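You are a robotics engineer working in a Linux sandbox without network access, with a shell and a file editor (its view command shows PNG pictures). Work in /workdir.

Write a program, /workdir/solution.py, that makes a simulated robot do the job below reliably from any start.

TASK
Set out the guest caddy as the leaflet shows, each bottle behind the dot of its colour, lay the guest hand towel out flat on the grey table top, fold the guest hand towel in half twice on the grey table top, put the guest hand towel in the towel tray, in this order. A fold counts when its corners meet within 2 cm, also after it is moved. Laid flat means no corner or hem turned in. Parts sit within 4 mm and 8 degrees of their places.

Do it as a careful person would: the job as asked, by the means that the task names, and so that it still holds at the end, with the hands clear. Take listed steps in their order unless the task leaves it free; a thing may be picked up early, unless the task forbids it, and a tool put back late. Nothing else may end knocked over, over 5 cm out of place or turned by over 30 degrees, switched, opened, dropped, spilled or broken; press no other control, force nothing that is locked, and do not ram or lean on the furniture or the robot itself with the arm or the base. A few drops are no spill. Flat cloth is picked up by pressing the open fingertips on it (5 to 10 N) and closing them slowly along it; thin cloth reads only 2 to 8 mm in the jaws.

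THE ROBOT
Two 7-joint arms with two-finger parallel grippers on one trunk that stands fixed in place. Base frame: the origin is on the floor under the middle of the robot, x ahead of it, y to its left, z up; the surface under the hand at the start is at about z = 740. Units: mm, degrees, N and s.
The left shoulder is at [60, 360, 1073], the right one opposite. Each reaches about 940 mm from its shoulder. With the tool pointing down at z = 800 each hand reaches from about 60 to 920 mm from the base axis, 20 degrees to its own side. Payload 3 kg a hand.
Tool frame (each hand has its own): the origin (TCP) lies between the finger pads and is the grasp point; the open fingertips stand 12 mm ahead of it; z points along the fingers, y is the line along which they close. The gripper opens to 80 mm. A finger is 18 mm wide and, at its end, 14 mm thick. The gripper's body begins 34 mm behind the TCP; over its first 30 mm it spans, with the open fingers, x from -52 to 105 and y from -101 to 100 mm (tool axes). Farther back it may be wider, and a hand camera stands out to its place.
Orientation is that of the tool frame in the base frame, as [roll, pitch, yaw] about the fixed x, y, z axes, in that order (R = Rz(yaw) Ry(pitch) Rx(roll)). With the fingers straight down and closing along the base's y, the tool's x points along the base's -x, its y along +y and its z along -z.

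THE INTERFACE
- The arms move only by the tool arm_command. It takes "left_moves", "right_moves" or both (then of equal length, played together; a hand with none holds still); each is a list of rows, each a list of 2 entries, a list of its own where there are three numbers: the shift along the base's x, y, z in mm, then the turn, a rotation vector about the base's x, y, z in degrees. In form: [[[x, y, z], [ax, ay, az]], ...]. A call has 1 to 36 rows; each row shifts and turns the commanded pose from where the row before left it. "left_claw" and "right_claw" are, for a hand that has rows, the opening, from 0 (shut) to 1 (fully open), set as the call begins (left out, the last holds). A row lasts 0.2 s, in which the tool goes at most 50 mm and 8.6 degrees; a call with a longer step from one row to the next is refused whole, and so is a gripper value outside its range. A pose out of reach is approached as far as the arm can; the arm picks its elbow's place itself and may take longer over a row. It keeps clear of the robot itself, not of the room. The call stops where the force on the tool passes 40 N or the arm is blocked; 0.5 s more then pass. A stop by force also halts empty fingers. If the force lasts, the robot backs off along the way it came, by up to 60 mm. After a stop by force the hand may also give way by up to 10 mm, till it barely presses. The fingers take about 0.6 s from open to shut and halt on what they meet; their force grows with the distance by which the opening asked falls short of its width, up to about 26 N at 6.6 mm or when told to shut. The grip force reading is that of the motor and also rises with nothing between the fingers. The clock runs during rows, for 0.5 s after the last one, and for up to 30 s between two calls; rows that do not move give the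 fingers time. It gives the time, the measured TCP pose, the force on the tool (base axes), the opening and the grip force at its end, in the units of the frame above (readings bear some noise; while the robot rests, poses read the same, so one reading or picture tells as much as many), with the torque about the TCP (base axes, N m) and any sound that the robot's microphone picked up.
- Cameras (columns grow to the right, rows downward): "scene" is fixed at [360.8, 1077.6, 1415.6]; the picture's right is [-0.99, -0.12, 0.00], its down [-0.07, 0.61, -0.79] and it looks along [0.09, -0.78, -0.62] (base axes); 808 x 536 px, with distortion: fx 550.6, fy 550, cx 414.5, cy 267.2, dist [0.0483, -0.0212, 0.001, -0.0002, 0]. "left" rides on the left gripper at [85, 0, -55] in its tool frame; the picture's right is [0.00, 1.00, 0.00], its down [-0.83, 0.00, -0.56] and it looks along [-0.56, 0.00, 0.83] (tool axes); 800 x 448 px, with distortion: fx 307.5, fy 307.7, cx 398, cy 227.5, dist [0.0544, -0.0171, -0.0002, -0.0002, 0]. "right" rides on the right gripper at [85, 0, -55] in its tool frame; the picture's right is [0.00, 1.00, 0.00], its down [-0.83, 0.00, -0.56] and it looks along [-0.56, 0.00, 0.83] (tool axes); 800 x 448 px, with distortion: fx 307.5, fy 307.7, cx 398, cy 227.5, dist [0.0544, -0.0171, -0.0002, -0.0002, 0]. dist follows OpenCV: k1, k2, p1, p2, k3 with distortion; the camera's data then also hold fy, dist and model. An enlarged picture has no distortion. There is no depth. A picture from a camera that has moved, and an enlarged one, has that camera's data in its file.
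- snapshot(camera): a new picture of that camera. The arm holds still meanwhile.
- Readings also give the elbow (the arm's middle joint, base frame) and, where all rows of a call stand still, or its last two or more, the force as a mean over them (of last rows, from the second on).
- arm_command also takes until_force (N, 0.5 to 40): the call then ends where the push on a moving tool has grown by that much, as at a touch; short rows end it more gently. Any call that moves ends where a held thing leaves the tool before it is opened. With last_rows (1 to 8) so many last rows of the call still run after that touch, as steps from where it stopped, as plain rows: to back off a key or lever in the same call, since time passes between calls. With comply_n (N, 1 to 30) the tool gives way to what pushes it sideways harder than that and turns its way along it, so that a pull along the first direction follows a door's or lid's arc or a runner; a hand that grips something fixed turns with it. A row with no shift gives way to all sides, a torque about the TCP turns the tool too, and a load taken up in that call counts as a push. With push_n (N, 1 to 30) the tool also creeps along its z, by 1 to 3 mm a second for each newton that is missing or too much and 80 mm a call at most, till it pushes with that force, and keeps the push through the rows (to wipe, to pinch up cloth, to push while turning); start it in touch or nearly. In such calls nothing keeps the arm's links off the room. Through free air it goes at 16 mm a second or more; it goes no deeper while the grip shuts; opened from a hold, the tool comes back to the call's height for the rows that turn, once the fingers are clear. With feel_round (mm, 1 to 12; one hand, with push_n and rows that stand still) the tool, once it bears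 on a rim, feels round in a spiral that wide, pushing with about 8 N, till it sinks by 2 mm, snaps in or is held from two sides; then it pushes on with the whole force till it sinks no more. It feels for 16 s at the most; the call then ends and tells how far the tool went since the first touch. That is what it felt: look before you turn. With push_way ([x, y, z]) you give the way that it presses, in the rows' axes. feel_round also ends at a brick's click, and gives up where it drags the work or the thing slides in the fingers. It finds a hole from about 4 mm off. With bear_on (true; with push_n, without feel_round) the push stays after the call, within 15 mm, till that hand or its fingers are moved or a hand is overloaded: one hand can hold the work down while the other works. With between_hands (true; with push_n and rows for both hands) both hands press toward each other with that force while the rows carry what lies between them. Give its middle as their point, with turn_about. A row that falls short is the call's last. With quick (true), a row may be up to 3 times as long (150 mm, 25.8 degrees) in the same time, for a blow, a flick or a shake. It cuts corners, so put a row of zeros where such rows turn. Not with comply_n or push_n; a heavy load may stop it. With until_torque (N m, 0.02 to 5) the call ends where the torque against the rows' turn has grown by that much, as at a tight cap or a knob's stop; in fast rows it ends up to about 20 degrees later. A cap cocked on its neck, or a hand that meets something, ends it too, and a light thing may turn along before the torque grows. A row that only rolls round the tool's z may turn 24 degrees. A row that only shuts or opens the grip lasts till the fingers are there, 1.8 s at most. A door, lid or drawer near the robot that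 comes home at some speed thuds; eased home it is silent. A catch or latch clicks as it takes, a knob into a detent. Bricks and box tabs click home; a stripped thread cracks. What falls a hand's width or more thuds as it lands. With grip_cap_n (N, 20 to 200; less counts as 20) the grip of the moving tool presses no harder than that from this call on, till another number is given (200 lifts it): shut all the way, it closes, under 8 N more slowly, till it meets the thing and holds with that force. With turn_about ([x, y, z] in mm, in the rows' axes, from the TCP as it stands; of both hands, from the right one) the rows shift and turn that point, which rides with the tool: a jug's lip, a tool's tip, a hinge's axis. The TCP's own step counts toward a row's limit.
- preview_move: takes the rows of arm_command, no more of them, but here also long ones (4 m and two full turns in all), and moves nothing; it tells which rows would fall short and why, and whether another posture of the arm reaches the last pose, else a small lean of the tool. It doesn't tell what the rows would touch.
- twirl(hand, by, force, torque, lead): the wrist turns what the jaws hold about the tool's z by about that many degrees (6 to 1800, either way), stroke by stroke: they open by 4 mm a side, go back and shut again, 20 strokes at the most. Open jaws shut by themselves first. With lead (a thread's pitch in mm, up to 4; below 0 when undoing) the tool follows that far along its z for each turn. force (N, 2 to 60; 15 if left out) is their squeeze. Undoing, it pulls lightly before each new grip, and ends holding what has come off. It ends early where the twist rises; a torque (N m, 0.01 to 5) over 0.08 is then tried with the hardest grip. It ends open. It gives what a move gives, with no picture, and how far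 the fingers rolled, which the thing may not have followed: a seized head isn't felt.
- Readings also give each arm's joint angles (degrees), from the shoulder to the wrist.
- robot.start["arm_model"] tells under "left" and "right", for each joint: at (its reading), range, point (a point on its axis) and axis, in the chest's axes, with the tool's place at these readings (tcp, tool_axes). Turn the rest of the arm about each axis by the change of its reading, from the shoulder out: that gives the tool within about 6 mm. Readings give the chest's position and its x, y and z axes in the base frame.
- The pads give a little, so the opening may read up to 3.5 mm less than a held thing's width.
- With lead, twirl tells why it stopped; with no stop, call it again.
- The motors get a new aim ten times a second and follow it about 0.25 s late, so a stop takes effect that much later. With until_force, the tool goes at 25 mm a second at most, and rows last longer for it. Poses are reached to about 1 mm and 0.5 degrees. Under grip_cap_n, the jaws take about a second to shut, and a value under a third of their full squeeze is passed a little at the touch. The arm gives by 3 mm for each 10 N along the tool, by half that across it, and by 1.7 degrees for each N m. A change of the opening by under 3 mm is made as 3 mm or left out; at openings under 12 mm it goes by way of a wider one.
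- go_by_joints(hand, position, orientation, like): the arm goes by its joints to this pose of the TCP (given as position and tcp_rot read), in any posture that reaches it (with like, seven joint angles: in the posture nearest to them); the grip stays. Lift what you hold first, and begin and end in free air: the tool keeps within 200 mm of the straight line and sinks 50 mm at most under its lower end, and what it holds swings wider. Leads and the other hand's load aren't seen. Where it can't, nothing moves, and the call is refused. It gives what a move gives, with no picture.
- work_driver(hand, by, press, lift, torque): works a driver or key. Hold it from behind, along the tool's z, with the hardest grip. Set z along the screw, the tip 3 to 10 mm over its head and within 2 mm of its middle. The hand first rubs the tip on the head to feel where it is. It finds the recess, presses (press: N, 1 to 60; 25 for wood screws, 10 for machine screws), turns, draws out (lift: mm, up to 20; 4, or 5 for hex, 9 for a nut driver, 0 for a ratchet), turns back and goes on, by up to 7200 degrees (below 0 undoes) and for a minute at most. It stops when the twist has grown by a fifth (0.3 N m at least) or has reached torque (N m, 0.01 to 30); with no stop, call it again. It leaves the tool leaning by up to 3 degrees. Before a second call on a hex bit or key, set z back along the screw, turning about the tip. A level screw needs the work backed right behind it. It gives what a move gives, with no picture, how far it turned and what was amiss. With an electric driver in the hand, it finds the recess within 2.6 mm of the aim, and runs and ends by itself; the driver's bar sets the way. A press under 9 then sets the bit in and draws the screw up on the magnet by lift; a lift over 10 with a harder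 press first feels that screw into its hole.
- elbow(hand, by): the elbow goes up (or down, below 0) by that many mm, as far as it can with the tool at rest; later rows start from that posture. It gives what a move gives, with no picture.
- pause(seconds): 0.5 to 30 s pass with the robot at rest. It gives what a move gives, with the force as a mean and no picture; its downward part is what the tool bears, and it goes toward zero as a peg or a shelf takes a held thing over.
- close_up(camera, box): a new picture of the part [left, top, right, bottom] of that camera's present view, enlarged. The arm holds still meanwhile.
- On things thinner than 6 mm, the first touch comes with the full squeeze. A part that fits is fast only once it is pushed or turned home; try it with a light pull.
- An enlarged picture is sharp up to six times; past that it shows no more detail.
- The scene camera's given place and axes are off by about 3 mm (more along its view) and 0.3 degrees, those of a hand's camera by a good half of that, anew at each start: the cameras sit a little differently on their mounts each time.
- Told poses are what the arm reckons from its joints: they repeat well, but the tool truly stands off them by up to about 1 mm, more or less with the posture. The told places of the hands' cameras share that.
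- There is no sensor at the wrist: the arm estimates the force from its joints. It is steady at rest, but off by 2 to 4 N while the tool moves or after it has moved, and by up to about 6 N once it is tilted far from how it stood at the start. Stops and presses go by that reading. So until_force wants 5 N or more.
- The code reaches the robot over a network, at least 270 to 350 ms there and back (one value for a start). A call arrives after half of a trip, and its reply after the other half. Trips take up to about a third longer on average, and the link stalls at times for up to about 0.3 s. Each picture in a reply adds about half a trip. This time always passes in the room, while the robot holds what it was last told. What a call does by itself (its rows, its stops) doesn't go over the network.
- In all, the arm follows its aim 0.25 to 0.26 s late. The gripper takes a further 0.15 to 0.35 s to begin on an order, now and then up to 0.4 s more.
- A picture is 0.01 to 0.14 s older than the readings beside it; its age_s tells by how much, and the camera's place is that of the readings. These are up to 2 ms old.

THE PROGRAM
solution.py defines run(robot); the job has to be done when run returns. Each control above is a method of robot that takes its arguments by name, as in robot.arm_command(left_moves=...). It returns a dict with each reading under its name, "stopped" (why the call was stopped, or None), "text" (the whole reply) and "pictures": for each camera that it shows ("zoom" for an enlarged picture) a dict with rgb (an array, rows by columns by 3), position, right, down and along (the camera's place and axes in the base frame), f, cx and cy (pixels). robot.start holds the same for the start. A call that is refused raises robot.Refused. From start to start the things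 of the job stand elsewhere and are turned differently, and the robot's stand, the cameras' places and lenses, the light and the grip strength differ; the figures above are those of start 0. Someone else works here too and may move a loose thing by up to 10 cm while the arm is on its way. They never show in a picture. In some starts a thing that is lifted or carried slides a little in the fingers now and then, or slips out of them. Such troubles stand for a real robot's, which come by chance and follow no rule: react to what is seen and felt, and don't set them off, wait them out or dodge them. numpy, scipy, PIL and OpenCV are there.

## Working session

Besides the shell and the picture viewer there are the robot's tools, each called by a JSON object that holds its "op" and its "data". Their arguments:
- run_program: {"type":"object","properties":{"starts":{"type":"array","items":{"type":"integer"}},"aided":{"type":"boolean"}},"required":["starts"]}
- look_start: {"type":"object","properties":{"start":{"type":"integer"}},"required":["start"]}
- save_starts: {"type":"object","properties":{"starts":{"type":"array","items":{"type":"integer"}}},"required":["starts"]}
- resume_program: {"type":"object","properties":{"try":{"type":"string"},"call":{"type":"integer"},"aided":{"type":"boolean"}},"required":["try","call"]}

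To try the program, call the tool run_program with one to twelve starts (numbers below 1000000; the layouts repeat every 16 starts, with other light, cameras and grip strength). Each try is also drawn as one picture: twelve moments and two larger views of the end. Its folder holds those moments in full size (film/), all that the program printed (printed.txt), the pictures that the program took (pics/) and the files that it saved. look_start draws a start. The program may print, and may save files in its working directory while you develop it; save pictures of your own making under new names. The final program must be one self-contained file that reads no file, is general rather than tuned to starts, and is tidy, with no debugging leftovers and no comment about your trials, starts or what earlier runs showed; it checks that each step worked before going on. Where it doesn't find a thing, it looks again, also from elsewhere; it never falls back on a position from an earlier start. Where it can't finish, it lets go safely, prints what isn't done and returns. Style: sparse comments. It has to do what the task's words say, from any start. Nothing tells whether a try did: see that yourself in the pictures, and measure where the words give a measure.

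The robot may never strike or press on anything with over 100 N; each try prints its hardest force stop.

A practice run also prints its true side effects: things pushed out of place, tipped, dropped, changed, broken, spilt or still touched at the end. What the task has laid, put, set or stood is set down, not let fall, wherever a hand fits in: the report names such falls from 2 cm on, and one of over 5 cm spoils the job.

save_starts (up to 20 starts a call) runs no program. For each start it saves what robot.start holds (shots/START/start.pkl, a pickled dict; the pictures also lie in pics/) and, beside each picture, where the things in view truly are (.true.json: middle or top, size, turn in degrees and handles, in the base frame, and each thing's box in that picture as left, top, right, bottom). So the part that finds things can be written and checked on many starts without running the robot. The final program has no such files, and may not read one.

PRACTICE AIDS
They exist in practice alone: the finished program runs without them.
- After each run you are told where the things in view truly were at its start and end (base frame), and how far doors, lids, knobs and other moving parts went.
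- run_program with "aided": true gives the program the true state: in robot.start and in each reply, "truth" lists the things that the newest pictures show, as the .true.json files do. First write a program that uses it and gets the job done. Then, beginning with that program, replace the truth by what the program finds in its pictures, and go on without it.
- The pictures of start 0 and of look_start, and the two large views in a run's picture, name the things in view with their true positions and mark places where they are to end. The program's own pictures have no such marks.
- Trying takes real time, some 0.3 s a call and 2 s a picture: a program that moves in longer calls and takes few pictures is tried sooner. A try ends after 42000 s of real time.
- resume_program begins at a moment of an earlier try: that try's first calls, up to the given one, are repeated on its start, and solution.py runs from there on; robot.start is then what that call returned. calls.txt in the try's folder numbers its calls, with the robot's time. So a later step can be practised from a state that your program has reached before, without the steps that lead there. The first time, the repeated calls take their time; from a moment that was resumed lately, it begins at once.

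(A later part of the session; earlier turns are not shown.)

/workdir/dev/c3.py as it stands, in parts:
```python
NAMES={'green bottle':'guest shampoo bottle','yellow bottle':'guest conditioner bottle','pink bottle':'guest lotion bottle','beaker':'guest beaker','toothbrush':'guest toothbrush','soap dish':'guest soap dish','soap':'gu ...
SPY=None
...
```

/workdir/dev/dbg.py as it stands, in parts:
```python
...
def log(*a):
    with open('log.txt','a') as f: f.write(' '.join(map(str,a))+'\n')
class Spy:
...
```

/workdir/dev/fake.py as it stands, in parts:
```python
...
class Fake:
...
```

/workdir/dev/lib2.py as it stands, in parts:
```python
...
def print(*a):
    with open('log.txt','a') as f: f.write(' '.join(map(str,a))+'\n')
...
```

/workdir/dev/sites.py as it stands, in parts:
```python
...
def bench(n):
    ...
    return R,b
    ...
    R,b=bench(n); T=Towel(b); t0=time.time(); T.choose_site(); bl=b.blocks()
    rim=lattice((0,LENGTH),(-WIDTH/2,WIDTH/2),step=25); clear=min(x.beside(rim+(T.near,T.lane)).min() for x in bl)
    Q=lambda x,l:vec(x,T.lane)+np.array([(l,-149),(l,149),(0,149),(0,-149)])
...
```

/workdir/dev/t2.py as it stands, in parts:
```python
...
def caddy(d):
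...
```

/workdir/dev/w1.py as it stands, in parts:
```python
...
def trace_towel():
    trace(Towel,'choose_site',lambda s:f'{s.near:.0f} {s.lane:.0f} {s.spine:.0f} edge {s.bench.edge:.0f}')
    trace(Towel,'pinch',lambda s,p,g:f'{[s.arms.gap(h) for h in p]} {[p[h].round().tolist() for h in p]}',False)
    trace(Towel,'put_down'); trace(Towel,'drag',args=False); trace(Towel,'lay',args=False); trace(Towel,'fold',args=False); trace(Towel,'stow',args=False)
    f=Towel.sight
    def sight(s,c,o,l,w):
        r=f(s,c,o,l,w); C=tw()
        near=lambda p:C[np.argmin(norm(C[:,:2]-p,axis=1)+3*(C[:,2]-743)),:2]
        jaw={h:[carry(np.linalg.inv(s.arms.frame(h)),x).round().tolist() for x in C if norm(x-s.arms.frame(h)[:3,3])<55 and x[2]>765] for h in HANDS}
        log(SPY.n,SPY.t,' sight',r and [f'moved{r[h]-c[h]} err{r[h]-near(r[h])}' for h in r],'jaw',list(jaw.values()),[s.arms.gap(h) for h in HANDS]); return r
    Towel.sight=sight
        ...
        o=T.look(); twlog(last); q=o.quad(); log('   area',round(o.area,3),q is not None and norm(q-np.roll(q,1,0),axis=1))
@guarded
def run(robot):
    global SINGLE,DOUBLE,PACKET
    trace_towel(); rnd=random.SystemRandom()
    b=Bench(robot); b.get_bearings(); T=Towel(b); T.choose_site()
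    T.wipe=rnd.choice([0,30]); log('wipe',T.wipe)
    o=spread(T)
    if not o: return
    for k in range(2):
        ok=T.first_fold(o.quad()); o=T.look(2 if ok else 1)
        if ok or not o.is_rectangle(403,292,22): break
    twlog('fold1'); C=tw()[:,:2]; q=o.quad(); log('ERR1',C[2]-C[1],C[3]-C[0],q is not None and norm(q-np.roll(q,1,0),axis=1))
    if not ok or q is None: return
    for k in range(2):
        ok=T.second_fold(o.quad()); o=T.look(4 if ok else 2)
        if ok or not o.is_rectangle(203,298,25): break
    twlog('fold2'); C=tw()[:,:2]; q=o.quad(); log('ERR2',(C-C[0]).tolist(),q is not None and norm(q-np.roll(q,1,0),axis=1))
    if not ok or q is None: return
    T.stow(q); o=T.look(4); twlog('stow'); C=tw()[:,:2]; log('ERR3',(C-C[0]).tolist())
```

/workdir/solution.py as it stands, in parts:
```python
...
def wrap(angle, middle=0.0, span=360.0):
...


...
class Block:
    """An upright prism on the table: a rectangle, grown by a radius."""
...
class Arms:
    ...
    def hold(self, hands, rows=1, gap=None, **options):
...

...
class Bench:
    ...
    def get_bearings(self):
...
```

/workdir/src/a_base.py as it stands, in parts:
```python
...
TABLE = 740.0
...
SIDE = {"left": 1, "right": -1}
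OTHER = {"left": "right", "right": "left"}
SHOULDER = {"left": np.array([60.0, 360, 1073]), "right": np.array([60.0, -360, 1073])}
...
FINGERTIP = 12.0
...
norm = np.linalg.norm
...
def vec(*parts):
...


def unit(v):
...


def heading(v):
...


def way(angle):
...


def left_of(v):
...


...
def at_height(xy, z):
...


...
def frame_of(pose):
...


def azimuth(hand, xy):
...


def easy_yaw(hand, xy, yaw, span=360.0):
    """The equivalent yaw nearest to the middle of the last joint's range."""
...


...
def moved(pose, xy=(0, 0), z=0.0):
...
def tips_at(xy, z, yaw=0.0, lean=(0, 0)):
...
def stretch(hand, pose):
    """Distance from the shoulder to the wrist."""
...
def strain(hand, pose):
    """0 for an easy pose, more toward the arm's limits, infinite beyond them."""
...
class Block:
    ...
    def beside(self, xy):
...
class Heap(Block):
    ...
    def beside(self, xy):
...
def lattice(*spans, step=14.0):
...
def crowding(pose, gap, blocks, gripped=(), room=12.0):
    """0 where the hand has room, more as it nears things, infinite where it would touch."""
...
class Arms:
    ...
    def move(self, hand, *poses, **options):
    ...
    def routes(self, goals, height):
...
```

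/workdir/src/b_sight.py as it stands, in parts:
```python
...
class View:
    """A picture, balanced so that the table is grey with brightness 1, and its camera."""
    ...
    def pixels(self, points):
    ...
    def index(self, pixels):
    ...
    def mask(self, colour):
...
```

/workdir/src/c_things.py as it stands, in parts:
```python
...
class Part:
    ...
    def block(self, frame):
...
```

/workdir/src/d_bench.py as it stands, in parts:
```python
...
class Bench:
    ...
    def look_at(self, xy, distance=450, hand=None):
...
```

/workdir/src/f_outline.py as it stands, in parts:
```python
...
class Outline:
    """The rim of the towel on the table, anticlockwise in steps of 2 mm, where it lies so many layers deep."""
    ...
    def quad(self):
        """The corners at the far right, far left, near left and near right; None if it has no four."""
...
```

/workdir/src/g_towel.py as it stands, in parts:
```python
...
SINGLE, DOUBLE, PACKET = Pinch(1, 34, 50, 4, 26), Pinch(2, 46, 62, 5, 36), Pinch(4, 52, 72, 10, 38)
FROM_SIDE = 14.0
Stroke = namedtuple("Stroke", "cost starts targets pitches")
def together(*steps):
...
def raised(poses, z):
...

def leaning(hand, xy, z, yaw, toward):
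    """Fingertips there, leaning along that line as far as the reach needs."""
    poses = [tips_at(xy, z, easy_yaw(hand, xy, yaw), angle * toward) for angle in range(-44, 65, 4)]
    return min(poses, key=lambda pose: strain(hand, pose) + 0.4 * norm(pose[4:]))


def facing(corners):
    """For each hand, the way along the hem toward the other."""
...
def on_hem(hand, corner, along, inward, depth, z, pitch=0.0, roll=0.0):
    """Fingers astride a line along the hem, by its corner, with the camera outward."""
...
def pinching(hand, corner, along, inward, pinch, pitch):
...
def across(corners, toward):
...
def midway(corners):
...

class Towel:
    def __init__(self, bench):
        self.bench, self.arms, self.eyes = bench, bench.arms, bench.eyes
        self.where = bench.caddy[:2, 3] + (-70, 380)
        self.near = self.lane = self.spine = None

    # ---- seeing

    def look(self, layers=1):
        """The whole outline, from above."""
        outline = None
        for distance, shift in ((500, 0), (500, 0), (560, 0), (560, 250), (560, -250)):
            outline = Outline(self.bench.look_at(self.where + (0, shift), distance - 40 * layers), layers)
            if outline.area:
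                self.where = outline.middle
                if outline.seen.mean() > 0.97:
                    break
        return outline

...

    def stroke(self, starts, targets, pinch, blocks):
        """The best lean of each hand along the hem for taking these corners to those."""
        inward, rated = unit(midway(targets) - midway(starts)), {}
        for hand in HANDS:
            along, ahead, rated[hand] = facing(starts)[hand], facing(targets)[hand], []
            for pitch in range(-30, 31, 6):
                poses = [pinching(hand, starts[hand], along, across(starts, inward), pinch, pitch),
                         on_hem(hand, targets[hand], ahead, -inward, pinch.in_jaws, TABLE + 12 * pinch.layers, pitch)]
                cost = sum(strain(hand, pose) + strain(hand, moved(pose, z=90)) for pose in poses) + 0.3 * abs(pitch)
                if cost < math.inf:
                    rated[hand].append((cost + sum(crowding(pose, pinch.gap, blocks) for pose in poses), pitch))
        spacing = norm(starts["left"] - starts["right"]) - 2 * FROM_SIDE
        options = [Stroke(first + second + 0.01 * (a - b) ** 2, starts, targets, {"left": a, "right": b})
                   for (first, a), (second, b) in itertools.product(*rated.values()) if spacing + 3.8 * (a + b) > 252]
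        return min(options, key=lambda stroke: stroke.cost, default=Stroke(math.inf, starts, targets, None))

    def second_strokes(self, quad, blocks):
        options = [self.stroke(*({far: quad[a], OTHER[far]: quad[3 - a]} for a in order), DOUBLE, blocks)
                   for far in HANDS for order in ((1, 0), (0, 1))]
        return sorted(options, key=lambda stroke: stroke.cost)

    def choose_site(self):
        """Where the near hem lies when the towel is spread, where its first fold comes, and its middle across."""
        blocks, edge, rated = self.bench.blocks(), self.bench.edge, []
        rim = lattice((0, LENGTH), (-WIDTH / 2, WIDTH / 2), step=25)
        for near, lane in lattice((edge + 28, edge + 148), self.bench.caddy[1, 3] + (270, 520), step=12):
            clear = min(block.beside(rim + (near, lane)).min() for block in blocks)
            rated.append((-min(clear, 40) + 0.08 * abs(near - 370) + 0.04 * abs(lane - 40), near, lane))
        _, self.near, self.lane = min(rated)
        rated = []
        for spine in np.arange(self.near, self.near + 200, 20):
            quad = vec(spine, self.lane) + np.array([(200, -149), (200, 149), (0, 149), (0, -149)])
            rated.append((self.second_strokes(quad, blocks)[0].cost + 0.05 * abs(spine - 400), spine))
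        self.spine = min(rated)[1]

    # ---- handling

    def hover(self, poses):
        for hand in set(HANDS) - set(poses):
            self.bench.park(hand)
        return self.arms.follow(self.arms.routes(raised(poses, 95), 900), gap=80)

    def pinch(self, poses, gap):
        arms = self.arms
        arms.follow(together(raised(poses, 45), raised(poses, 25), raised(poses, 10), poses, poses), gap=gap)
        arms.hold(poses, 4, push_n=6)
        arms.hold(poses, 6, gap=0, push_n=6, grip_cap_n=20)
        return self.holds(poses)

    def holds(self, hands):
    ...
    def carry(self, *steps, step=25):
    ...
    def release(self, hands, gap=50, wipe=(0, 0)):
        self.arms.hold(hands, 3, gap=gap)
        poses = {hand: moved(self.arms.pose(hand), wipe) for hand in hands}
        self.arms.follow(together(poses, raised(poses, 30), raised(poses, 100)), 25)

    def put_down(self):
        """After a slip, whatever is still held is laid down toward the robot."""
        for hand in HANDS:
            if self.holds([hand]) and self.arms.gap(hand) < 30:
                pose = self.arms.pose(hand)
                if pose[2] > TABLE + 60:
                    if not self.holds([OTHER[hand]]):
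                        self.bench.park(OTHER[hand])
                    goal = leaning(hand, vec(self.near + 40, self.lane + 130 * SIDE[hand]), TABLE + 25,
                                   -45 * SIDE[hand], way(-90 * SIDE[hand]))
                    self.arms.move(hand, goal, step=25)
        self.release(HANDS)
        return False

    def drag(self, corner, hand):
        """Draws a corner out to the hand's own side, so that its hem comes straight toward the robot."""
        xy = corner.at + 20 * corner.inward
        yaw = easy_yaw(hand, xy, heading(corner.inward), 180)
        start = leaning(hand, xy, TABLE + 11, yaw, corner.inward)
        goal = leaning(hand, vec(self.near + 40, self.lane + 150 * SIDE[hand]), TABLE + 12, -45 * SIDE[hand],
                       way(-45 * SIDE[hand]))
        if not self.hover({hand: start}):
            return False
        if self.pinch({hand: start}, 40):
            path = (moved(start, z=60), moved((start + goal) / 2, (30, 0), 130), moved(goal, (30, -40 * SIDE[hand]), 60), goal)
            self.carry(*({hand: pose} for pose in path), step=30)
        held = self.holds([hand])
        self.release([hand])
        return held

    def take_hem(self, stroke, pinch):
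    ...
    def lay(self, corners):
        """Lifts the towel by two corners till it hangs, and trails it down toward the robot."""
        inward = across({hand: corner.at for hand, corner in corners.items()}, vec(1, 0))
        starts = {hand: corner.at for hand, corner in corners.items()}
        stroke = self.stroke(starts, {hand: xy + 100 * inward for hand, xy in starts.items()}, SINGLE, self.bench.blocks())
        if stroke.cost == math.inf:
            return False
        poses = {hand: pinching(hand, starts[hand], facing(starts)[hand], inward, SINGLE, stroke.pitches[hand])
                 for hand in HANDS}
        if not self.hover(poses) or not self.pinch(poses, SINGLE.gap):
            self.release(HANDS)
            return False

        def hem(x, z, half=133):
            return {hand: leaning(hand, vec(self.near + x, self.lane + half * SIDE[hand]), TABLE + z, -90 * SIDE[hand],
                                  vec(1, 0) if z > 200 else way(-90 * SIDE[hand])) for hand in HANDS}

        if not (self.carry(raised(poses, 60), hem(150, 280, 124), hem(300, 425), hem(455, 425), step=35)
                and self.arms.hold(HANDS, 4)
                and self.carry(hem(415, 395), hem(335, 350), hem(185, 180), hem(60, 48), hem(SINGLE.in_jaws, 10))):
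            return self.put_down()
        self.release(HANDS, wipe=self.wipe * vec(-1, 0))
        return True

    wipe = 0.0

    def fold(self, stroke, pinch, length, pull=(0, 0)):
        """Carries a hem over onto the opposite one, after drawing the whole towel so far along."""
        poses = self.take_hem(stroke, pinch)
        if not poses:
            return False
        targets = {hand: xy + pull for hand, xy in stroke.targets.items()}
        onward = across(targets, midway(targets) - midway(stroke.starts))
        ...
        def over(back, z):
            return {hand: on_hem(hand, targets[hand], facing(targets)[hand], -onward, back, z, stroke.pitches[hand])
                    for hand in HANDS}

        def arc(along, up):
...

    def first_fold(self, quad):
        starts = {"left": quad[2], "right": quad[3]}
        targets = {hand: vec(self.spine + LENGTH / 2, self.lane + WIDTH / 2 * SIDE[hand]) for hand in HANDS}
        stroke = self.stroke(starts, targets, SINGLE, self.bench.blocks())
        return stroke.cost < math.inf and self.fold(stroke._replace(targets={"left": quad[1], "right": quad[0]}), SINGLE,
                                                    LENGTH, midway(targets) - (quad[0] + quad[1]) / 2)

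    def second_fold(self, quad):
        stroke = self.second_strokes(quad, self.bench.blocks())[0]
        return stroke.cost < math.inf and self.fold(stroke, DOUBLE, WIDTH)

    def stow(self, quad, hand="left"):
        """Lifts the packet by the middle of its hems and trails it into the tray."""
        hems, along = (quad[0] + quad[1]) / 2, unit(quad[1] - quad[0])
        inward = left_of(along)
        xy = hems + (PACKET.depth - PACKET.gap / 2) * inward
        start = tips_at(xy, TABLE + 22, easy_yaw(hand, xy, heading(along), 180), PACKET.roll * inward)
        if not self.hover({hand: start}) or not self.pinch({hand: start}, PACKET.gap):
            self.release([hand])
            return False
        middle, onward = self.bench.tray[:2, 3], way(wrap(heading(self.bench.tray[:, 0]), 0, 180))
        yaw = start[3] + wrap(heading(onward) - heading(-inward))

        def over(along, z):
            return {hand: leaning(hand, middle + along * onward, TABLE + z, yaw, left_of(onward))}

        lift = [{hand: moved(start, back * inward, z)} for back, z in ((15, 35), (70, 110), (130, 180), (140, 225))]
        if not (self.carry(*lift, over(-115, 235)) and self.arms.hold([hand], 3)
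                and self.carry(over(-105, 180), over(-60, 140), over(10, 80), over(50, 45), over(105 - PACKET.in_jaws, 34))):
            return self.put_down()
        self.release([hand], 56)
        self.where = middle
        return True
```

```bash
cd /workdir; python - <<'E'
s=open('src/g_towel.py').read()
def rep(a,b,n=1):
    global s
    assert s.count(a)>=1,a
    s=s.replace(a,b) if n==0 else s.replace(a,b,n)
rep('''def leaning(hand, xy, z, yaw, toward):
    """Fingertips there, leaning along that line as far as the reach needs."""
    poses = [tips_at(xy, z, easy_yaw(hand, xy, yaw), angle * toward) for angle in range(-44, 65, 4)]
    return min(poses, key=lambda pose: strain(hand, pose) + 0.4 * norm(pose[4:]))
''','''def eased(poses, line=(1, 0)):
    """The same fingertips, with the hands leaning along that line as far as their reach needs."""
    found = {}
    for hand, pose in poses.items():
        tips = carry(frame_of(pose), (0, 0, FINGERTIP))
        options = [(angle, tips_at(tips[:2], tips[2], pose[3], pose[4:] + angle * vec(line))) for angle in range(-48, 69, 4)]
        found[hand] = min(options, key=lambda o: min(strain(hand, o[1]), 100 + abs(stretch(hand, o[1]) - 450))
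                          + 0.35 * abs(o[0]))[1]
    return found


def pointing(hand, xy, z, yaw, span=360):
    return {hand: tips_at(xy, z, easy_yaw(hand, xy, yaw, span))}
''')
i=s.index('    def stroke(self'); j=s.index('    # ---- handling')
s=s[:i]+'''    def stroke(self, starts, targets, pinch, blocks):
        """The best lean of each hand along the hem for taking these corners to those."""
        inward, rated = unit(midway(targets) - midway(starts)), {}
        for hand in HANDS:
            along, ahead, rated[hand] = facing(starts)[hand], facing(targets)[hand], []
            for pitch in range(-30, 31, 6):
                poses = [pinching(hand, starts[hand], along, across(starts, inward), pinch, pitch),
                         on_hem(hand, targets[hand], ahead, -inward, pinch.in_jaws, TABLE + 12 * pinch.layers, pitch)]
                cost = sum(strain(hand, pose) for pose in poses) + 0.3 * abs(pitch)
                if cost < math.inf:
                    rated[hand].append((cost + sum(crowding(pose, pinch.gap, blocks) for pose in poses), pitch))
        options = [Stroke(math.inf, starts, targets, None)]
        for (first, a), (second, b) in itertools.product(*rated.values()):
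            wrists = norm(starts["left"] - starts["right"]) - 2 * FROM_SIDE + 3.8 * (a + b)
            if wrists > 205:
                options.append(Stroke(first + second + 0.005 * (a - b) ** 2 + max(0, 256 - wrists), starts, targets,
                                      {"left": a, "right": b}))
        return min(options, key=lambda stroke: stroke.cost)

    def first_stroke(self, quad, far, blocks):
        targets = {hand: far + (0, WIDTH / 2 * SIDE[hand]) for hand in HANDS}
        return self.stroke({"left": quad[2], "right": quad[3]}, targets, SINGLE, blocks)

    def second_stroke(self, quad, blocks):
        options = [self.stroke(*({far: quad[a], OTHER[far]: quad[3 - a]} for a in order), DOUBLE, blocks)
                   for far in HANDS for order in ((1, 0), (0, 1))]
        return min(options, key=lambda stroke: stroke.cost)

    def choose_site(self):
        """Where the near hem is to lie when the towel is spread, and where the far one when it is folded."""
        blocks, edge, rated = self.bench.blocks(), self.bench.edge, []
        rim = lattice((0, LENGTH), (-WIDTH / 2, WIDTH / 2), step=25)
        for near in lattice((edge + 12, edge + 132), self.bench.caddy[1, 3] + (270, 520), step=10):
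            clear = min(block.beside(rim + near).min() for block in blocks)
            folded = min(norm(near + (9, 135 * SIDE[hand]) - SHOULDER[hand][:2]) for hand in HANDS)
            far = max(norm(near + (LENGTH, 135 * SIDE[hand]) - SHOULDER[hand][:2]) for hand in HANDS)
            rated.append((max(0, 40 - clear) ** 2 / 40 + 1.5 * max(0, edge + 30 - near[0]) + max(0, 315 - folded) ** 2 / 50
                          + max(0, far - 760) ** 2 / 300, near))
        self.near = min(rated, key=lambda r: r[0])[1]
        rated = []
        for shift in lattice((200, 320), (-40, 40), step=40):
            far = self.near + shift
            cost = self.first_stroke(level_quad(self.near, LENGTH), far, blocks).cost + 0.3 * abs(shift[1])
            rated.append((cost + self.second_stroke(level_quad(far - (200, 0), 200), blocks).cost, far))
        self.far = min(rated, key=lambda r: r[0] + 0.03 * abs(r[1][0] - 600))[1]

'''+s[j:]
rep('''class Towel:''','''def level_quad(near, depth):
    return near + np.array([(depth, -0.5), (depth, 0.5), (0, 0.5), (0, -0.5)]) * (1, WIDTH)


class Towel:''')
rep("self.near = self.lane = self.spine = None","self.near = self.far = None")
rep("self.arms.routes(raised(poses, 95), 900)","self.arms.routes(eased(raised(poses, 95)), 900)")
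rep("together(raised(poses, 45), raised(poses, 25),","together(eased(raised(poses, 45)), raised(poses, 20),")
rep("together(poses, raised(poses, 30), raised(poses, 100))","together(poses, raised(poses, 25), eased(raised(poses, 100)))")
rep('''                    goal = leaning(hand, vec(self.near + 40, self.lane + 130 * SIDE[hand]), TABLE + 25,
                                   -45 * SIDE[hand], way(-90 * SIDE[hand]))
                    self.arms.move(hand, goal, step=25)''','''                    self.carry(eased(pointing(hand, self.near + (50, 130 * SIDE[hand]), TABLE + 25, -45 * SIDE[hand])))''')
i=s.index('        xy = corner.at + 20'); j=s.index('        held = self.holds([hand])')
s=s[:i]+'''        start = eased(pointing(hand, corner.at + 20 * corner.inward, TABLE + 11, heading(corner.inward), 180), corner.inward)
        goal = eased(pointing(hand, self.near + (40, 150 * SIDE[hand]), TABLE + 12, -45 * SIDE[hand]))
        if not self.hover(start):
            return False
        if self.pinch(start, 40):
            halfway = {hand: moved((start[hand] + goal[hand]) / 2, (self.detour, 0), self.lift)}
            self.carry(*map(eased, (raised(start, 60), halfway, {hand: moved(goal[hand], (self.detour / 2, -40 * SIDE[hand]), 60)})),
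                       goal, step=30)
'''+s[j:]
i=s.index('        def hem(x, z'); j=s.index('        if not (self.carry(raised(poses, 60)')
s=s[:i]+'''        def hem(x, z, half=133):
            return eased({hand: tips_at(self.near + (x, half * SIDE[hand]), TABLE + z, -90 * SIDE[hand]) for hand in HANDS})

'''+s[j:]
rep("self.carry(raised(poses, 60), hem","self.carry(eased(raised(poses, 60)), hem")
rep("    wipe = 0.0","    wipe, detour, lift = 0.0, 60, 130")
rep('''            return {hand: on_hem(hand, targets[hand], facing(targets)[hand], -onward, back, z, stroke.pitches[hand])
                    for hand in HANDS}
''','''            poses = {hand: on_hem(hand, targets[hand], facing(targets)[hand], -onward, back, z, stroke.pitches[hand])
                     for hand in HANDS}
            return eased(poses, onward) if z > low + 30 else poses
''')
i=s.index('    def first_fold'); j=s.index('    def stow')
s=s[:i]+'''    def first_fold(self, quad):
        stroke = self.first_stroke(quad, self.far, self.bench.blocks())
        return stroke.cost < math.inf and self.fold(stroke._replace(targets={"left": quad[1], "right": quad[0]}), SINGLE,
                                                    LENGTH, self.far - (quad[0] + quad[1]) / 2)

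    def second_fold(self, quad):
        stroke = self.second_stroke(quad, self.bench.blocks())
        return stroke.cost < math.inf and self.fold(stroke, DOUBLE, WIDTH)

'''+s[j:]
rep("            return {hand: leaning(hand, middle + along * onward, TABLE + z, yaw, left_of(onward))}","            return eased({hand: tips_at(middle + along * onward, TABLE + z, yaw)}, onward)")
rep("lift = [{hand: moved(start, back * inward, z)} for","lift = [eased({hand: moved(start, back * inward, z)}) for")
open('src/g_towel.py','w').write(s)
s=open('dev/sites.py').read()
i=s.index("    rim=lattice")
s=s[:i]+'''    rim=lattice((0,LENGTH),(-WIDTH/2,WIDTH/2),step=25); clear=min(x.beside(rim+T.near).min() for x in bl)
    s1=T.first_stroke(level_quad(T.near,400),T.far,bl); s2=T.second_stroke(level_quad(T.far-(200,0),200),bl)
    print(n,'edge',b.edge,T.near,T.far,'clear',round(clear),'| f1',round(s1.cost,0),s1.pitches and list(s1.pitches.values()),'| f2',round(s2.cost,0),s2.pitches and list(s2.pitches.values()),'far',max(HANDS,key=lambda h:s2.starts[h][0]),'dir',np.sign(s2.targets['left']-s2.starts['left'])[1],round(time.time()-t0,1))
'''
open('dev/sites.py','w').write(s)
s=open('dev/w1.py').read()
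s=s.replace("f'{s.near:.0f} {s.lane:.0f} {s.spine:.0f} edge {s.bench.edge:.0f}'","f'{s.near} {s.far} edge {s.bench.edge:.0f}'")
s=s.replace("T.wipe=rnd.choice([0,30]); log('wipe',T.wipe)","T.wipe=rnd.choice([0,30]); T.detour=rnd.choice([-20,40]); T.lift=rnd.choice([60,220]); log('wipe',T.wipe,T.detour,T.lift)")
open('dev/w1.py','w').write(s)
E
python dev/sites.py
```

```text
0 edge 288.0 [330. 140.] [570. 140.] clear 22 | f1 27.0 [-6, 6] | f2 12.0 [12, 12] far left dir -1.0 3.6
1 edge 388.0 [420.  10.] [620.  10.] clear 42 | f1 0.0 [0, 0] | f2 11.0 [0, 24] far left dir -1.0 3.8
2 edge 338.0 [370. -10.] [570. -10.] clear 47 | f1 0.0 [0, 0] | f2 8.0 [12, 12] far right dir 1.0 4.3
3 edge 288.0 [360. 210.] [560. 210.] clear 18 | f1 18.0 [0, 0] | f2 23.0 [0, 24] far left dir 1.0 3.3
4 edge 388.0 [420.  40.] [620.  40.] clear 41 | f1 0.0 [0, 0] | f2 10.0 [6, 18] far left dir -1.0 3.6
5 edge 388.0 [ 410. -200.] [ 610. -200.] clear 16 | f1 0.0 [0, 0] | f2 33.0 [30, -6] far right dir -1.0 3.2
6 edge 388.0 [420.  20.] [620.  20.] clear 28 | f1 0.0 [0, 0] | f2 16.0 [6, 18] far left dir -1.0 4.1
7 edge 338.0 [370.  30.] [570.  30.] clear 14 | f1 0.0 [0, 0] | f2 8.0 [12, 12] far left dir -1.0 4.4
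8 edge 338.0 [350.   0.] [590.   0.] clear 0 | f1 0.0 [0, 0] | f2 8.0 [6, 18] far left dir -1.0 4.5
9 edge 338.0 [370.  40.] [570.  40.] clear 33 | f1 0.0 [0, 0] | f2 8.0 [12, 12] far left dir 1.0 4.9
10 edge 388.0 [420.   0.] [620.   0.] clear 50 | f1 0.0 [0, 0] | f2 11.0 [0, 24] far left dir -1.0 4.3
11 edge 338.0 [370. -50.] [570. -50.] clear 38 | f1 0.0 [0, 0] | f2 8.0 [12, 12] far right dir -1.0 4.7
12 edge 288.0 [350. 160.] [590. 160.] clear 23 | f1 19.0 [0, 0] | f2 12.0 [12, 12] far left dir 1.0 4.2
13 edge 188.0 [240.  10.] [480.  50.] clear -6 | f1 50.0 [-6, 0] | f2 9.0 [6, 18] far left dir -1.0 4.7
14 edge 238.0 [360. 220.] [560. 220.] clear 23 | f1 18.0 [0, 0] | f2 23.0 [0, 24] far left dir 1.0 3.6
15 edge 338.0 [370.  50.] [570.  50.] clear 26 | f1 0.0 [0, 0] | f2 8.0 [12, 12] far left dir 1.0 4.4
```

```bash
cd /workdir; cat > dev/faketowel.py <<'E'
# smoke test of a towel experiment: python dev/faketowel.py exp.py layouts...
exec(open('/workdir/dev/sites.py').read())
exp=sys.argv[1]
for f in('dbg.py','c3.py'): exec(open('/workdir/dev/'+f).read())
def log(*a):
    if a[0]=='CRASH' or a[0]=='BAD' or VERB: print(*a)
VERB='-v' in sys.argv
exec(compile(open('/workdir/dev/'+exp).read(),exp,'exec'))
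_Bench=Bench; _follow=Arms.follow
def follow(s,paths,*a,**k):
    for h,ps in paths.items():
        ps=[s.pose(h)]+list(ps)
        for a0,b0 in zip(ps,ps[1:]):
            bad=[p for p in np.linspace(a0,b0,5)[1:] if strain(h,p)==math.inf or crowding(p,50,B.blocks())==math.inf and p[2]>775]
            if bad: log('BAD',[f.name for f in traceback.extract_stack()[-6:-1] if f.name!='g'][-3:],h,bad[0],round(stretch(h,bad[0])),round(bad[0][3]-azimuth(h,bad[0])+45*SIDE[h])); break
    return _follow(s,paths,*a,**k)
import traceback; Arms.follow=follow
def after(name,fn,before=False):
    f=getattr(Towel,name)
    def g(s,*a,**k):
        if before: fn(s,*a)
        r=f(s,*a,**k)
        if not before: fn(s,*a)
        return r
    setattr(Towel,name,g)
def setp(p): R.poly=np.array(p,float)
after('drag',lambda s,*a:setp(s.near+[(250,0),(100,130),(40,-150)]))
after('lay',lambda s,*a:setp(level_quad(s.near,400)))
def pulled(s,st,p):
    if p.layers==1: setp(level_quad(s.far-(200,0),200))
after('take_hem',pulled)
def half(s,st,p,*a):
    if p.layers==2: d=np.sign((st.targets['left']-st.starts['left'])[1]); q=level_quad(s.far-(200,0),200); q[q[:,1]*d<s.far[1]*d,1]=s.far[1]; setp(q)
after('fold',half)
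def snapshot(s,camera,f=Fake.snapshot):
    r=f(s,camera); p=r['pictures'][camera]; v=View(p); im=np.full((448,800,3),150,np.uint8)
    pts=np.vstack([np.linspace(a,b,30) for a,b in zip(s.poly,np.roll(s.poly,1,0))]); cv2.fillPoly(im,[np.int32(v.pixels(at_height(pts,746)).clip(-3000,3000))],(125,90,150))
    p['rgb']=np.uint8(im*B.eyes.tint[camera]); c=at_height(np.resize(s.poly,(4,2)),743).tolist()
    SPY.truth['guest hand towel']=dict(own_corners=c,lies_open=1,top_z=750); return r
Fake.snapshot=snapshot
for n in [int(a) for a in sys.argv[2:] if a.isdigit()]:
    Bench=_Bench; R,B=bench(n); R.parts=[]; t=R.T['guest hand towel']; R.poly=np.array(t['corners'])[:,:2]
    def Bench(robot): B.arms.robot=robot; B.get_bearings=lambda:None; return B
    print('layout',n); run(R); print('  t',round(R.t))
E
python dev/faketowel.py w1.py 9 -v 2>&1 | cut -c1-220
```

```text
layout 9
0 0 choose_site -> None  [370.  40.] [570.  40.] edge 338 cpu4
wipe 30 -20 220
3 0.0 start [[533, -118, 743], [661, 17, 743], [532, 115, 743], [368, 39, 743]] 1 750
7 0.0 pinch -> True  [4] [[530.0, -98.0, 763.0, 92.0, 0.0, 0.0]] 
10 0.0 drag -> True   
22 0.0 drag [[620, 40, 743], [470, 170, 743], [410, -110, 743], [620, 40, 743]] 1 750
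CRASH ast):
  File "<string>", line 34, in run
  File "w1.py", line 37, in run
    o=spread(T)
  File "w1.py", line 30, in spread
    o=T.look(); twlog(last); q=o.quad(); log('   area',round(o.area,3),q is not None and norm(q-np.roll(q,1,0),axis=1))
                               ~~~~~~^^
  File "/workdir/src/f_outline.py", line 81, in quad
    corners = [self.square_corner(self.middle, yaw, LENGTH) for yaw in yaws]
                                  ^^^^^^^^^^^
  File "/workdir/src/f_outline.py", line 64, in middle
    return (self.points.min(0) + self.points.max(0)) / 2
            ~~~~~~~~~~~~~~~^^^
    return umr_minimum(a, axis, None, out, keepdims, initial, where)
ValueError: zero-size array to reduction operation minimum which has no identity

  t 46
```

```bash
cd /workdir; cat > /tmp/d.py <<'E'
import sys; sys.argv=['x','w1.py']
exec(open('/workdir/dev/faketowel.py').read())
R,B=bench(9); R.parts=[]; SPY=Spy(R); R.poly=np.array(R.T['guest hand towel']['corners'])[:,:2]
T=Towel(B); print(T.where)
for k in range(2):
  v=B.look_at(T.where,460); print(B.arms.pose('left'),B.arms.pose('right'),v.open.mean(),v.mask('purple').mean(),v.hue[v.saturation>.2].mean()); o=Outline(v); print(o.area,o.corners,o.seen.mean()); T.where=o.middle
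E
python /tmp/d.py
```

```text
[572.  20.]
[ 330.  680. 1080.   10.    0.   -0.] [ 521.7   20.  1115.9   -0.    -8.     0. ] 0.9074190848214285 0.054302455357142856 57.718475
0.28871868268372874 [Corner(at=array([ 530.9, -118.2]), inward=array([-0.,  1.]), angle=91.46908038440057, doubt=np.float64(0.8711418533161276)), Corner(at=array([659. ,  16.3]), inward=array([-1. , -0.1]), angle=85.38826076259642, doubt=np.float64(1.1397156444254701)), Corner(at=array([530.4, 114.9]), inward=array([-0.1, -1. ]), angle=116.7944385735857, doubt=np.float64(2.6752277836281593))] 0.9814814814814815
[ 330.  680. 1080.   10.    0.   -0.] [ 542.5   -1.5 1118.1    0.   -20.    -0. ] 0.9074190848214285 0.04631417410714286 57.719364
0.2892528933453622 [Corner(at=array([365.2,  38.5]), inward=array([ 1. , -0.2]), angle=67.82664170963619, doubt=np.float64(2.5553159295867984)), Corner(at=array([ 530.8, -118.9]), inward=array([-0.,  1.]), angle=89.88296870673724, doubt=np.float64(1.0374758289276598)), Corner(at=array([659.2,  15.9]), inward=array([-1. , -0.1]), angle=84.0070276427688, doubt=np.float64(1.1045273395621626)), Corner(at=array([530.9, 114.6]), inward=array([-0.1, -1. ]), angle=118.72119704521901, doubt=np.float64(2.7578244354993204))] 1.0
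```

```bash
cd /workdir; cat >> /tmp/d.py <<'E'
T.choose_site(); T.drag(o.corners[0],'right'); print(R.poly)
v=B.look_at(T.where,460); print(B.arms.pose('left'),B.arms.pose('right'),v.open.mean(),v.mask('purple').mean(),v.hue[v.saturation>.2].mean()); o=Outline(v); print(o.area,o.corners,o.seen.mean())
E
python /tmp/d.py 2>&1 | tail -5 | cut -c1-400
```

```text
[[ 620.   40.]
 [ 470.  170.]
 [ 410. -110.]]
[ 330.  680. 1080.   10.    0.   -0.] [ 541.7   -1.2 1118.1    0.   -20.    -0. ] 0.9074190848214285 0.0007896205357142857 59.60513
0.0 [] nan
```

```bash
cd /workdir; sed -i 's/np.roll(s.poly,1,0)/np.roll(s.poly,-1,0)/' dev/faketowel.py; python - <<'E'
s=open('src/g_towel.py').read()
s=s.replace('''        for distance, shift in ((500, 0), (500, 0), (560, 0), (560, 250), (560, -250)):
            outline = Outline(self.bench.look_at(self.where + (0, shift), distance - 40 * layers), layers)
            if outline.area:
                self.where = outline.middle
                if outline.seen.mean() > 0.97:
                    break''','''        for distance, shift in ((540, 0), (540, 0), (620, 0), (620, 250), (620, -250)):
            outline = Outline(self.bench.look_at(self.where + (0, shift), distance - 50 * layers), layers)
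            if outline.area:
                self.where = outline.middle
                if outline.seen.mean() > (0.995 if distance < 600 else 0.9):
                    break''')
s=s.replace('''        self.release(HANDS, wipe=self.wipe * vec(-1, 0))
''','''        self.release(HANDS, wipe=self.wipe * vec(-1, 0))
        self.where = self.near + (LENGTH / 2, 0)
''')
s=s.replace('''        self.release([hand])
        return held''','''        self.release([hand])
        self.where = (self.where + self.near + (100, 0)) / 2
        return held''')
open('src/g_towel.py','w').write(s)
E
python dev/faketowel.py w1.py 9 -v 2>&1 | cut -c1-220; python dev/faketowel.py w1.py 0 1 2 3 5 8 12 13 14 2>&1 | cut -c1-220
```

```text
layout 9
0 0 choose_site -> None  [370.  40.] [570.  40.] edge 338 cpu4
wipe 30 -20 60
3 0.0 start [[533, -118, 743], [661, 17, 743], [532, 115, 743], [368, 39, 743]] 1 750
7 0.0 pinch -> True  [4] [[385.0, 36.0, 763.0, 169.0, 0.0, 0.0]] 
10 0.0 drag -> True   
12 0.0 drag [[620, 40, 743], [470, 170, 743], [410, -110, 743], [620, 40, 743]] 1 750
   area 0.213 [ 22.2 255.9 197.3 278.2]
16 0.0 pinch -> True  [4, 4] [[473.0, 155.0, 762.0, -102.0, 4.0, -1.0], [418.0, -100.0, 762.0, 78.0, 4.0, -1.0]] 
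21 0.0 lay -> True   
24 0.0 lay [[770, -109, 743], [770, 189, 743], [370, 189, 743], [370, -109, 743]] 1 750
   area 1.006 [400.2 299.6 399.7 298.2]
27 0.0  sight ['moved[ 1.8 -1.3] err[-0.3 -1.7]', 'moved[2.  0.4] err[-0.6 -0.2]'] jaw [[], []] [80.0, 80.0]
30 0.0 pinch -> True  [4, 4] [[378.0, 173.0, 762.0, -90.0, 4.0, -0.0], [378.0, -95.0, 762.0, 90.0, 4.0, -0.0]] 
33 0.0  sight ['moved[-0.3 -1.2] err[-0.3 -0.4]', 'moved[ 1.3 -1.3] err[ 1.4 -2.1]'] jaw [[], []] [4, 4]
36 0.0  sight ['moved[ 1.5 -0.7] err[ 1.2 -1. ]', 'moved[-0.2  1.4] err[ 1.2 -0.7]'] jaw [[], []] [4, 4]
39 0.0 fold -> True   
42 0.0 fold1 [[570, -109, 743], [570, 189, 743], [370, 189, 743], [370, -109, 743]] 1 750
ERR1 [-200.    0.] [-200.    0.] [199.  295.9 198.9 295.5]
45 0.0  sight ['moved[ 2.8 -1.1] err[-0.1 -0.4]', 'moved[-0.9 -0.9] err[-2.7 -0.1]'] jaw [[], []] [80.0, 80.0]
48 0.0 pinch -> True  [4, 4] [[558.0, -95.0, 767.0, -180.0, -12.0, 5.0], [379.0, -95.0, 767.0, -0.0, 12.0, 5.0]] 
51 0.0  sight ['moved[5.1 1.9] err[2.1 0.5]', 'moved[-2.6  3. ] err[-4.5  1.2]'] jaw [[], []] [4, 4]
54 0.0  sight ['moved[1.5 0.4] err[3.6 0.9]', 'moved[-1.5  0.3] err[-6.   1.6]'] jaw [[], []] [4, 4]
57 0.0 fold -> True   
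60 0.0 fold2 [[570, 40, 743], [570, 189, 743], [370, 189, 743], [370, 40, 743]] 1 750
ERR2 [[0.0, 0.0], [0.0, 149.0], [-200.0, 149.0], [-200.0, 0.0]] [188.6 141.6 188.7 141.6]
64 0.0 pinch -> True  [4] [[549.0, 115.0, 774.0, -90.0, -10.0, -0.0]] 
BAD ['run', 'stow', 'carry'] left [691.5 397.  786.  -69.    0.    0. ] 550 -27
BAD ['run', 'stow', 'release'] left [691.5 397.  786.  -69.    0.    0. ] 550 -27
69 0.0 stow -> True   
75 0.0 stow [[570, 40, 743], [570, 189, 743], [370, 189, 743], [370, 40, 743]] 1 750
ERR3 [[0.0, 0.0], [0.0, 149.0], [-200.0, 149.0], [-200.0, 0.0]]
  t 247
layout 0
BAD ['fold', 'take_hem', 'pinch'] left [338.9 271.2 782.8 -89.9   4.    6. ] 217 -27
BAD ['run', 'stow', 'carry'] left [562.8 596.7 786.  -86.    0.    0. ] 475 -66
BAD ['run', 'stow', 'release'] left [562.8 596.7 786.  -86.   -0.    0. ] 475 -66
  t 276
layout 1
BAD ['run', 'stow', 'carry'] left [ 768.   355.4  786.  -100.     0.     0. ] 625 -55
BAD ['run', 'stow', 'release'] left [ 768.   355.4  786.  -100.    -0.     0. ] 625 -55
  t 251
layout 2
BAD ['stow', 'carry'] left [643.7 381.8 786.  -85.    0.    0. ] 503 -42
BAD ['stow', 'release'] left [643.7 381.8 786.  -85.   -0.   -0. ] 503 -42
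  t 252
layout 3
BAD ['fold', 'release'] right [361.6 339.1 781.    0.2  24.    0.1] 654 -111
BAD ['stow', 'carry'] left [554.2 515.5 786.  -81.    0.    0. ] 437 -53
BAD ['stow', 'release'] left [554.2 515.5 786.  -81.    0.    0. ] 437 -53
  t 270
layout 5
BAD ['lay', 'carry'] left [ 853.9  -67.  1169.5  -90.    68.     0. ] 694 -17
BAD ['pinch'] left [ 581.2 -277.6  804.6  -90.    18.    -0. ] 703 6
BAD ['stow', 'carry'] left [ 580.3 -277.6  781.8  -90.     3.    -0. ] 733 6
BAD ['stow', 'carry'] left [ 652.7   90.7  786.  -115.     0.     0. ] 569 -46
BAD ['stow', 'release'] left [ 652.7   90.7  786.  -115.     0.    -0. ] 569 -46
  t 278
layout 8
BAD ['stow', 'carry'] left [706.2 394.4 786.  -64.    0.    0. ] 565 -22
BAD ['stow', 'release'] left [706.2 394.4 786.  -64.    0.   -0. ] 565 -22
  t 267
layout 12
BAD ['stow', 'carry'] left [648.  491.2 786.  -76.    0.    0. ] 521 -44
BAD ['stow', 'release'] left [648.  491.2 786.  -76.    0.    0. ] 521 -44
  t 270
layout 13
BAD ['pinch'] right [299.  233.4 783.  147.2   0.    0. ] 558 34
BAD ['drag', 'carry'] right [299.  233.4 778.  147.2  -0.   -0. ] 559 34
BAD ['stow', 'carry'] left [457.7 412.3 786.  -75.    0.    0. ] 323 -37
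BAD ['stow', 'release'] left [457.7 412.3 786.  -75.   -0.   -0. ] 323 -37
  t 266
layout 14
BAD ['fold', 'release'] right [363.1 357.7 781.   -0.5  24.   -0.2] 673 -113
BAD ['stow', 'carry'] left [507.6 589.5 786.  -61.    0.    0. ] 423 -43
BAD ['stow', 'release'] left [507.6 589.5 786.  -61.   -0.   -0. ] 423 -43
  t 269
```

```bash
cd /workdir; python - <<'E'
s=open('dev/w1.py').read()
s=s.replace("b=Bench(robot); b.get_bearings(); T=Towel(b); T.choose_site()","b=Bench(robot); b.get_bearings(); loose(b); T=Towel(b); T.choose_site()")
s=s.replace("@guarded","""def loose(b):
    b.rest=[Block(t['centre'],t['foot_top_z'][1],vec(t['size'][:2])/2,t['yaw']) for n,t in SPY.truth.items() if n in NAMES.values() and 'brush' not in n or n=='toothbrush rest']
@guarded""")
open('dev/w1.py','w').write(s)
s=open('src/g_towel.py').read()
i=s.index('    def stow(')
s=s[:i]+'''    def stow(self, quad):
        """Lifts the packet by the middle of its hems and trails it into the tray."""
        along = unit(quad[1] - quad[0])
        inward, middle = left_of(along), self.bench.tray[:2, 3]
        xy = (quad[0] + quad[1]) / 2 + (PACKET.depth - PACKET.gap / 2) * inward
        onward = way(wrap(heading(self.bench.tray[:, 0]), 0, 180))
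        hand = min(HANDS, key=lambda hand: max(norm(spot - SHOULDER[hand][:2]) for spot in (xy, middle + 70 * onward)))
        start = tips_at(xy, TABLE + 22, easy_yaw(hand, xy, heading(along), 180), PACKET.roll * inward)
        start = eased({hand: start}, along * SIDE[OTHER[hand]])
        if not self.hover(start) or not self.pinch(start, PACKET.gap):
            self.release([hand])
            return False
        yaw = start[hand][3] + wrap(heading(onward) - heading(-inward))

        def over(along, z):
            return eased({hand: tips_at(middle + along * onward, TABLE + z, yaw)}, onward)

        lift = [eased({hand: moved(start[hand], back * inward, z)})
                for back, z in ((15, 35), (70, 110), (130, 180), (140, 225))]
        if not (self.carry(*lift, over(-115, 235)) and self.arms.hold([hand], 3)
                and self.carry(over(-105, 180), over(-60, 140), over(10, 80), over(50, 45), over(105 - PACKET.in_jaws, 34))):
            return self.put_down()
        self.release([hand], 56)
        self.where = middle
        return True
'''
open('src/g_towel.py','w').write(s)
E
python dev/faketowel.py w1.py 5 9 2>&1 | cut -c1-220; cat src/*.py dev/dbg.py dev/c3.py dev/w1.py > solution.py
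```

```text
layout 5
BAD ['spread', 'lay', 'carry'] left [ 853.9  -67.  1169.5  -90.    68.     0. ] 694 -17
BAD ['run', 'stow', 'carry'] right [639.3  97.  794.   65.    9.1  -4.2] 640 -18
BAD ['run', 'stow', 'release'] right [649.7  92.1 785.5  65.   14.5  -6.8] 639 -17
  t 274
layout 9
BAD ['run', 'stow', 'carry'] left [691.5 397.  786.  -69.    0.    0. ] 550 -27
BAD ['run', 'stow', 'release'] left [691.5 397.  786.  -69.    0.    0. ] 550 -27
  t 246
```

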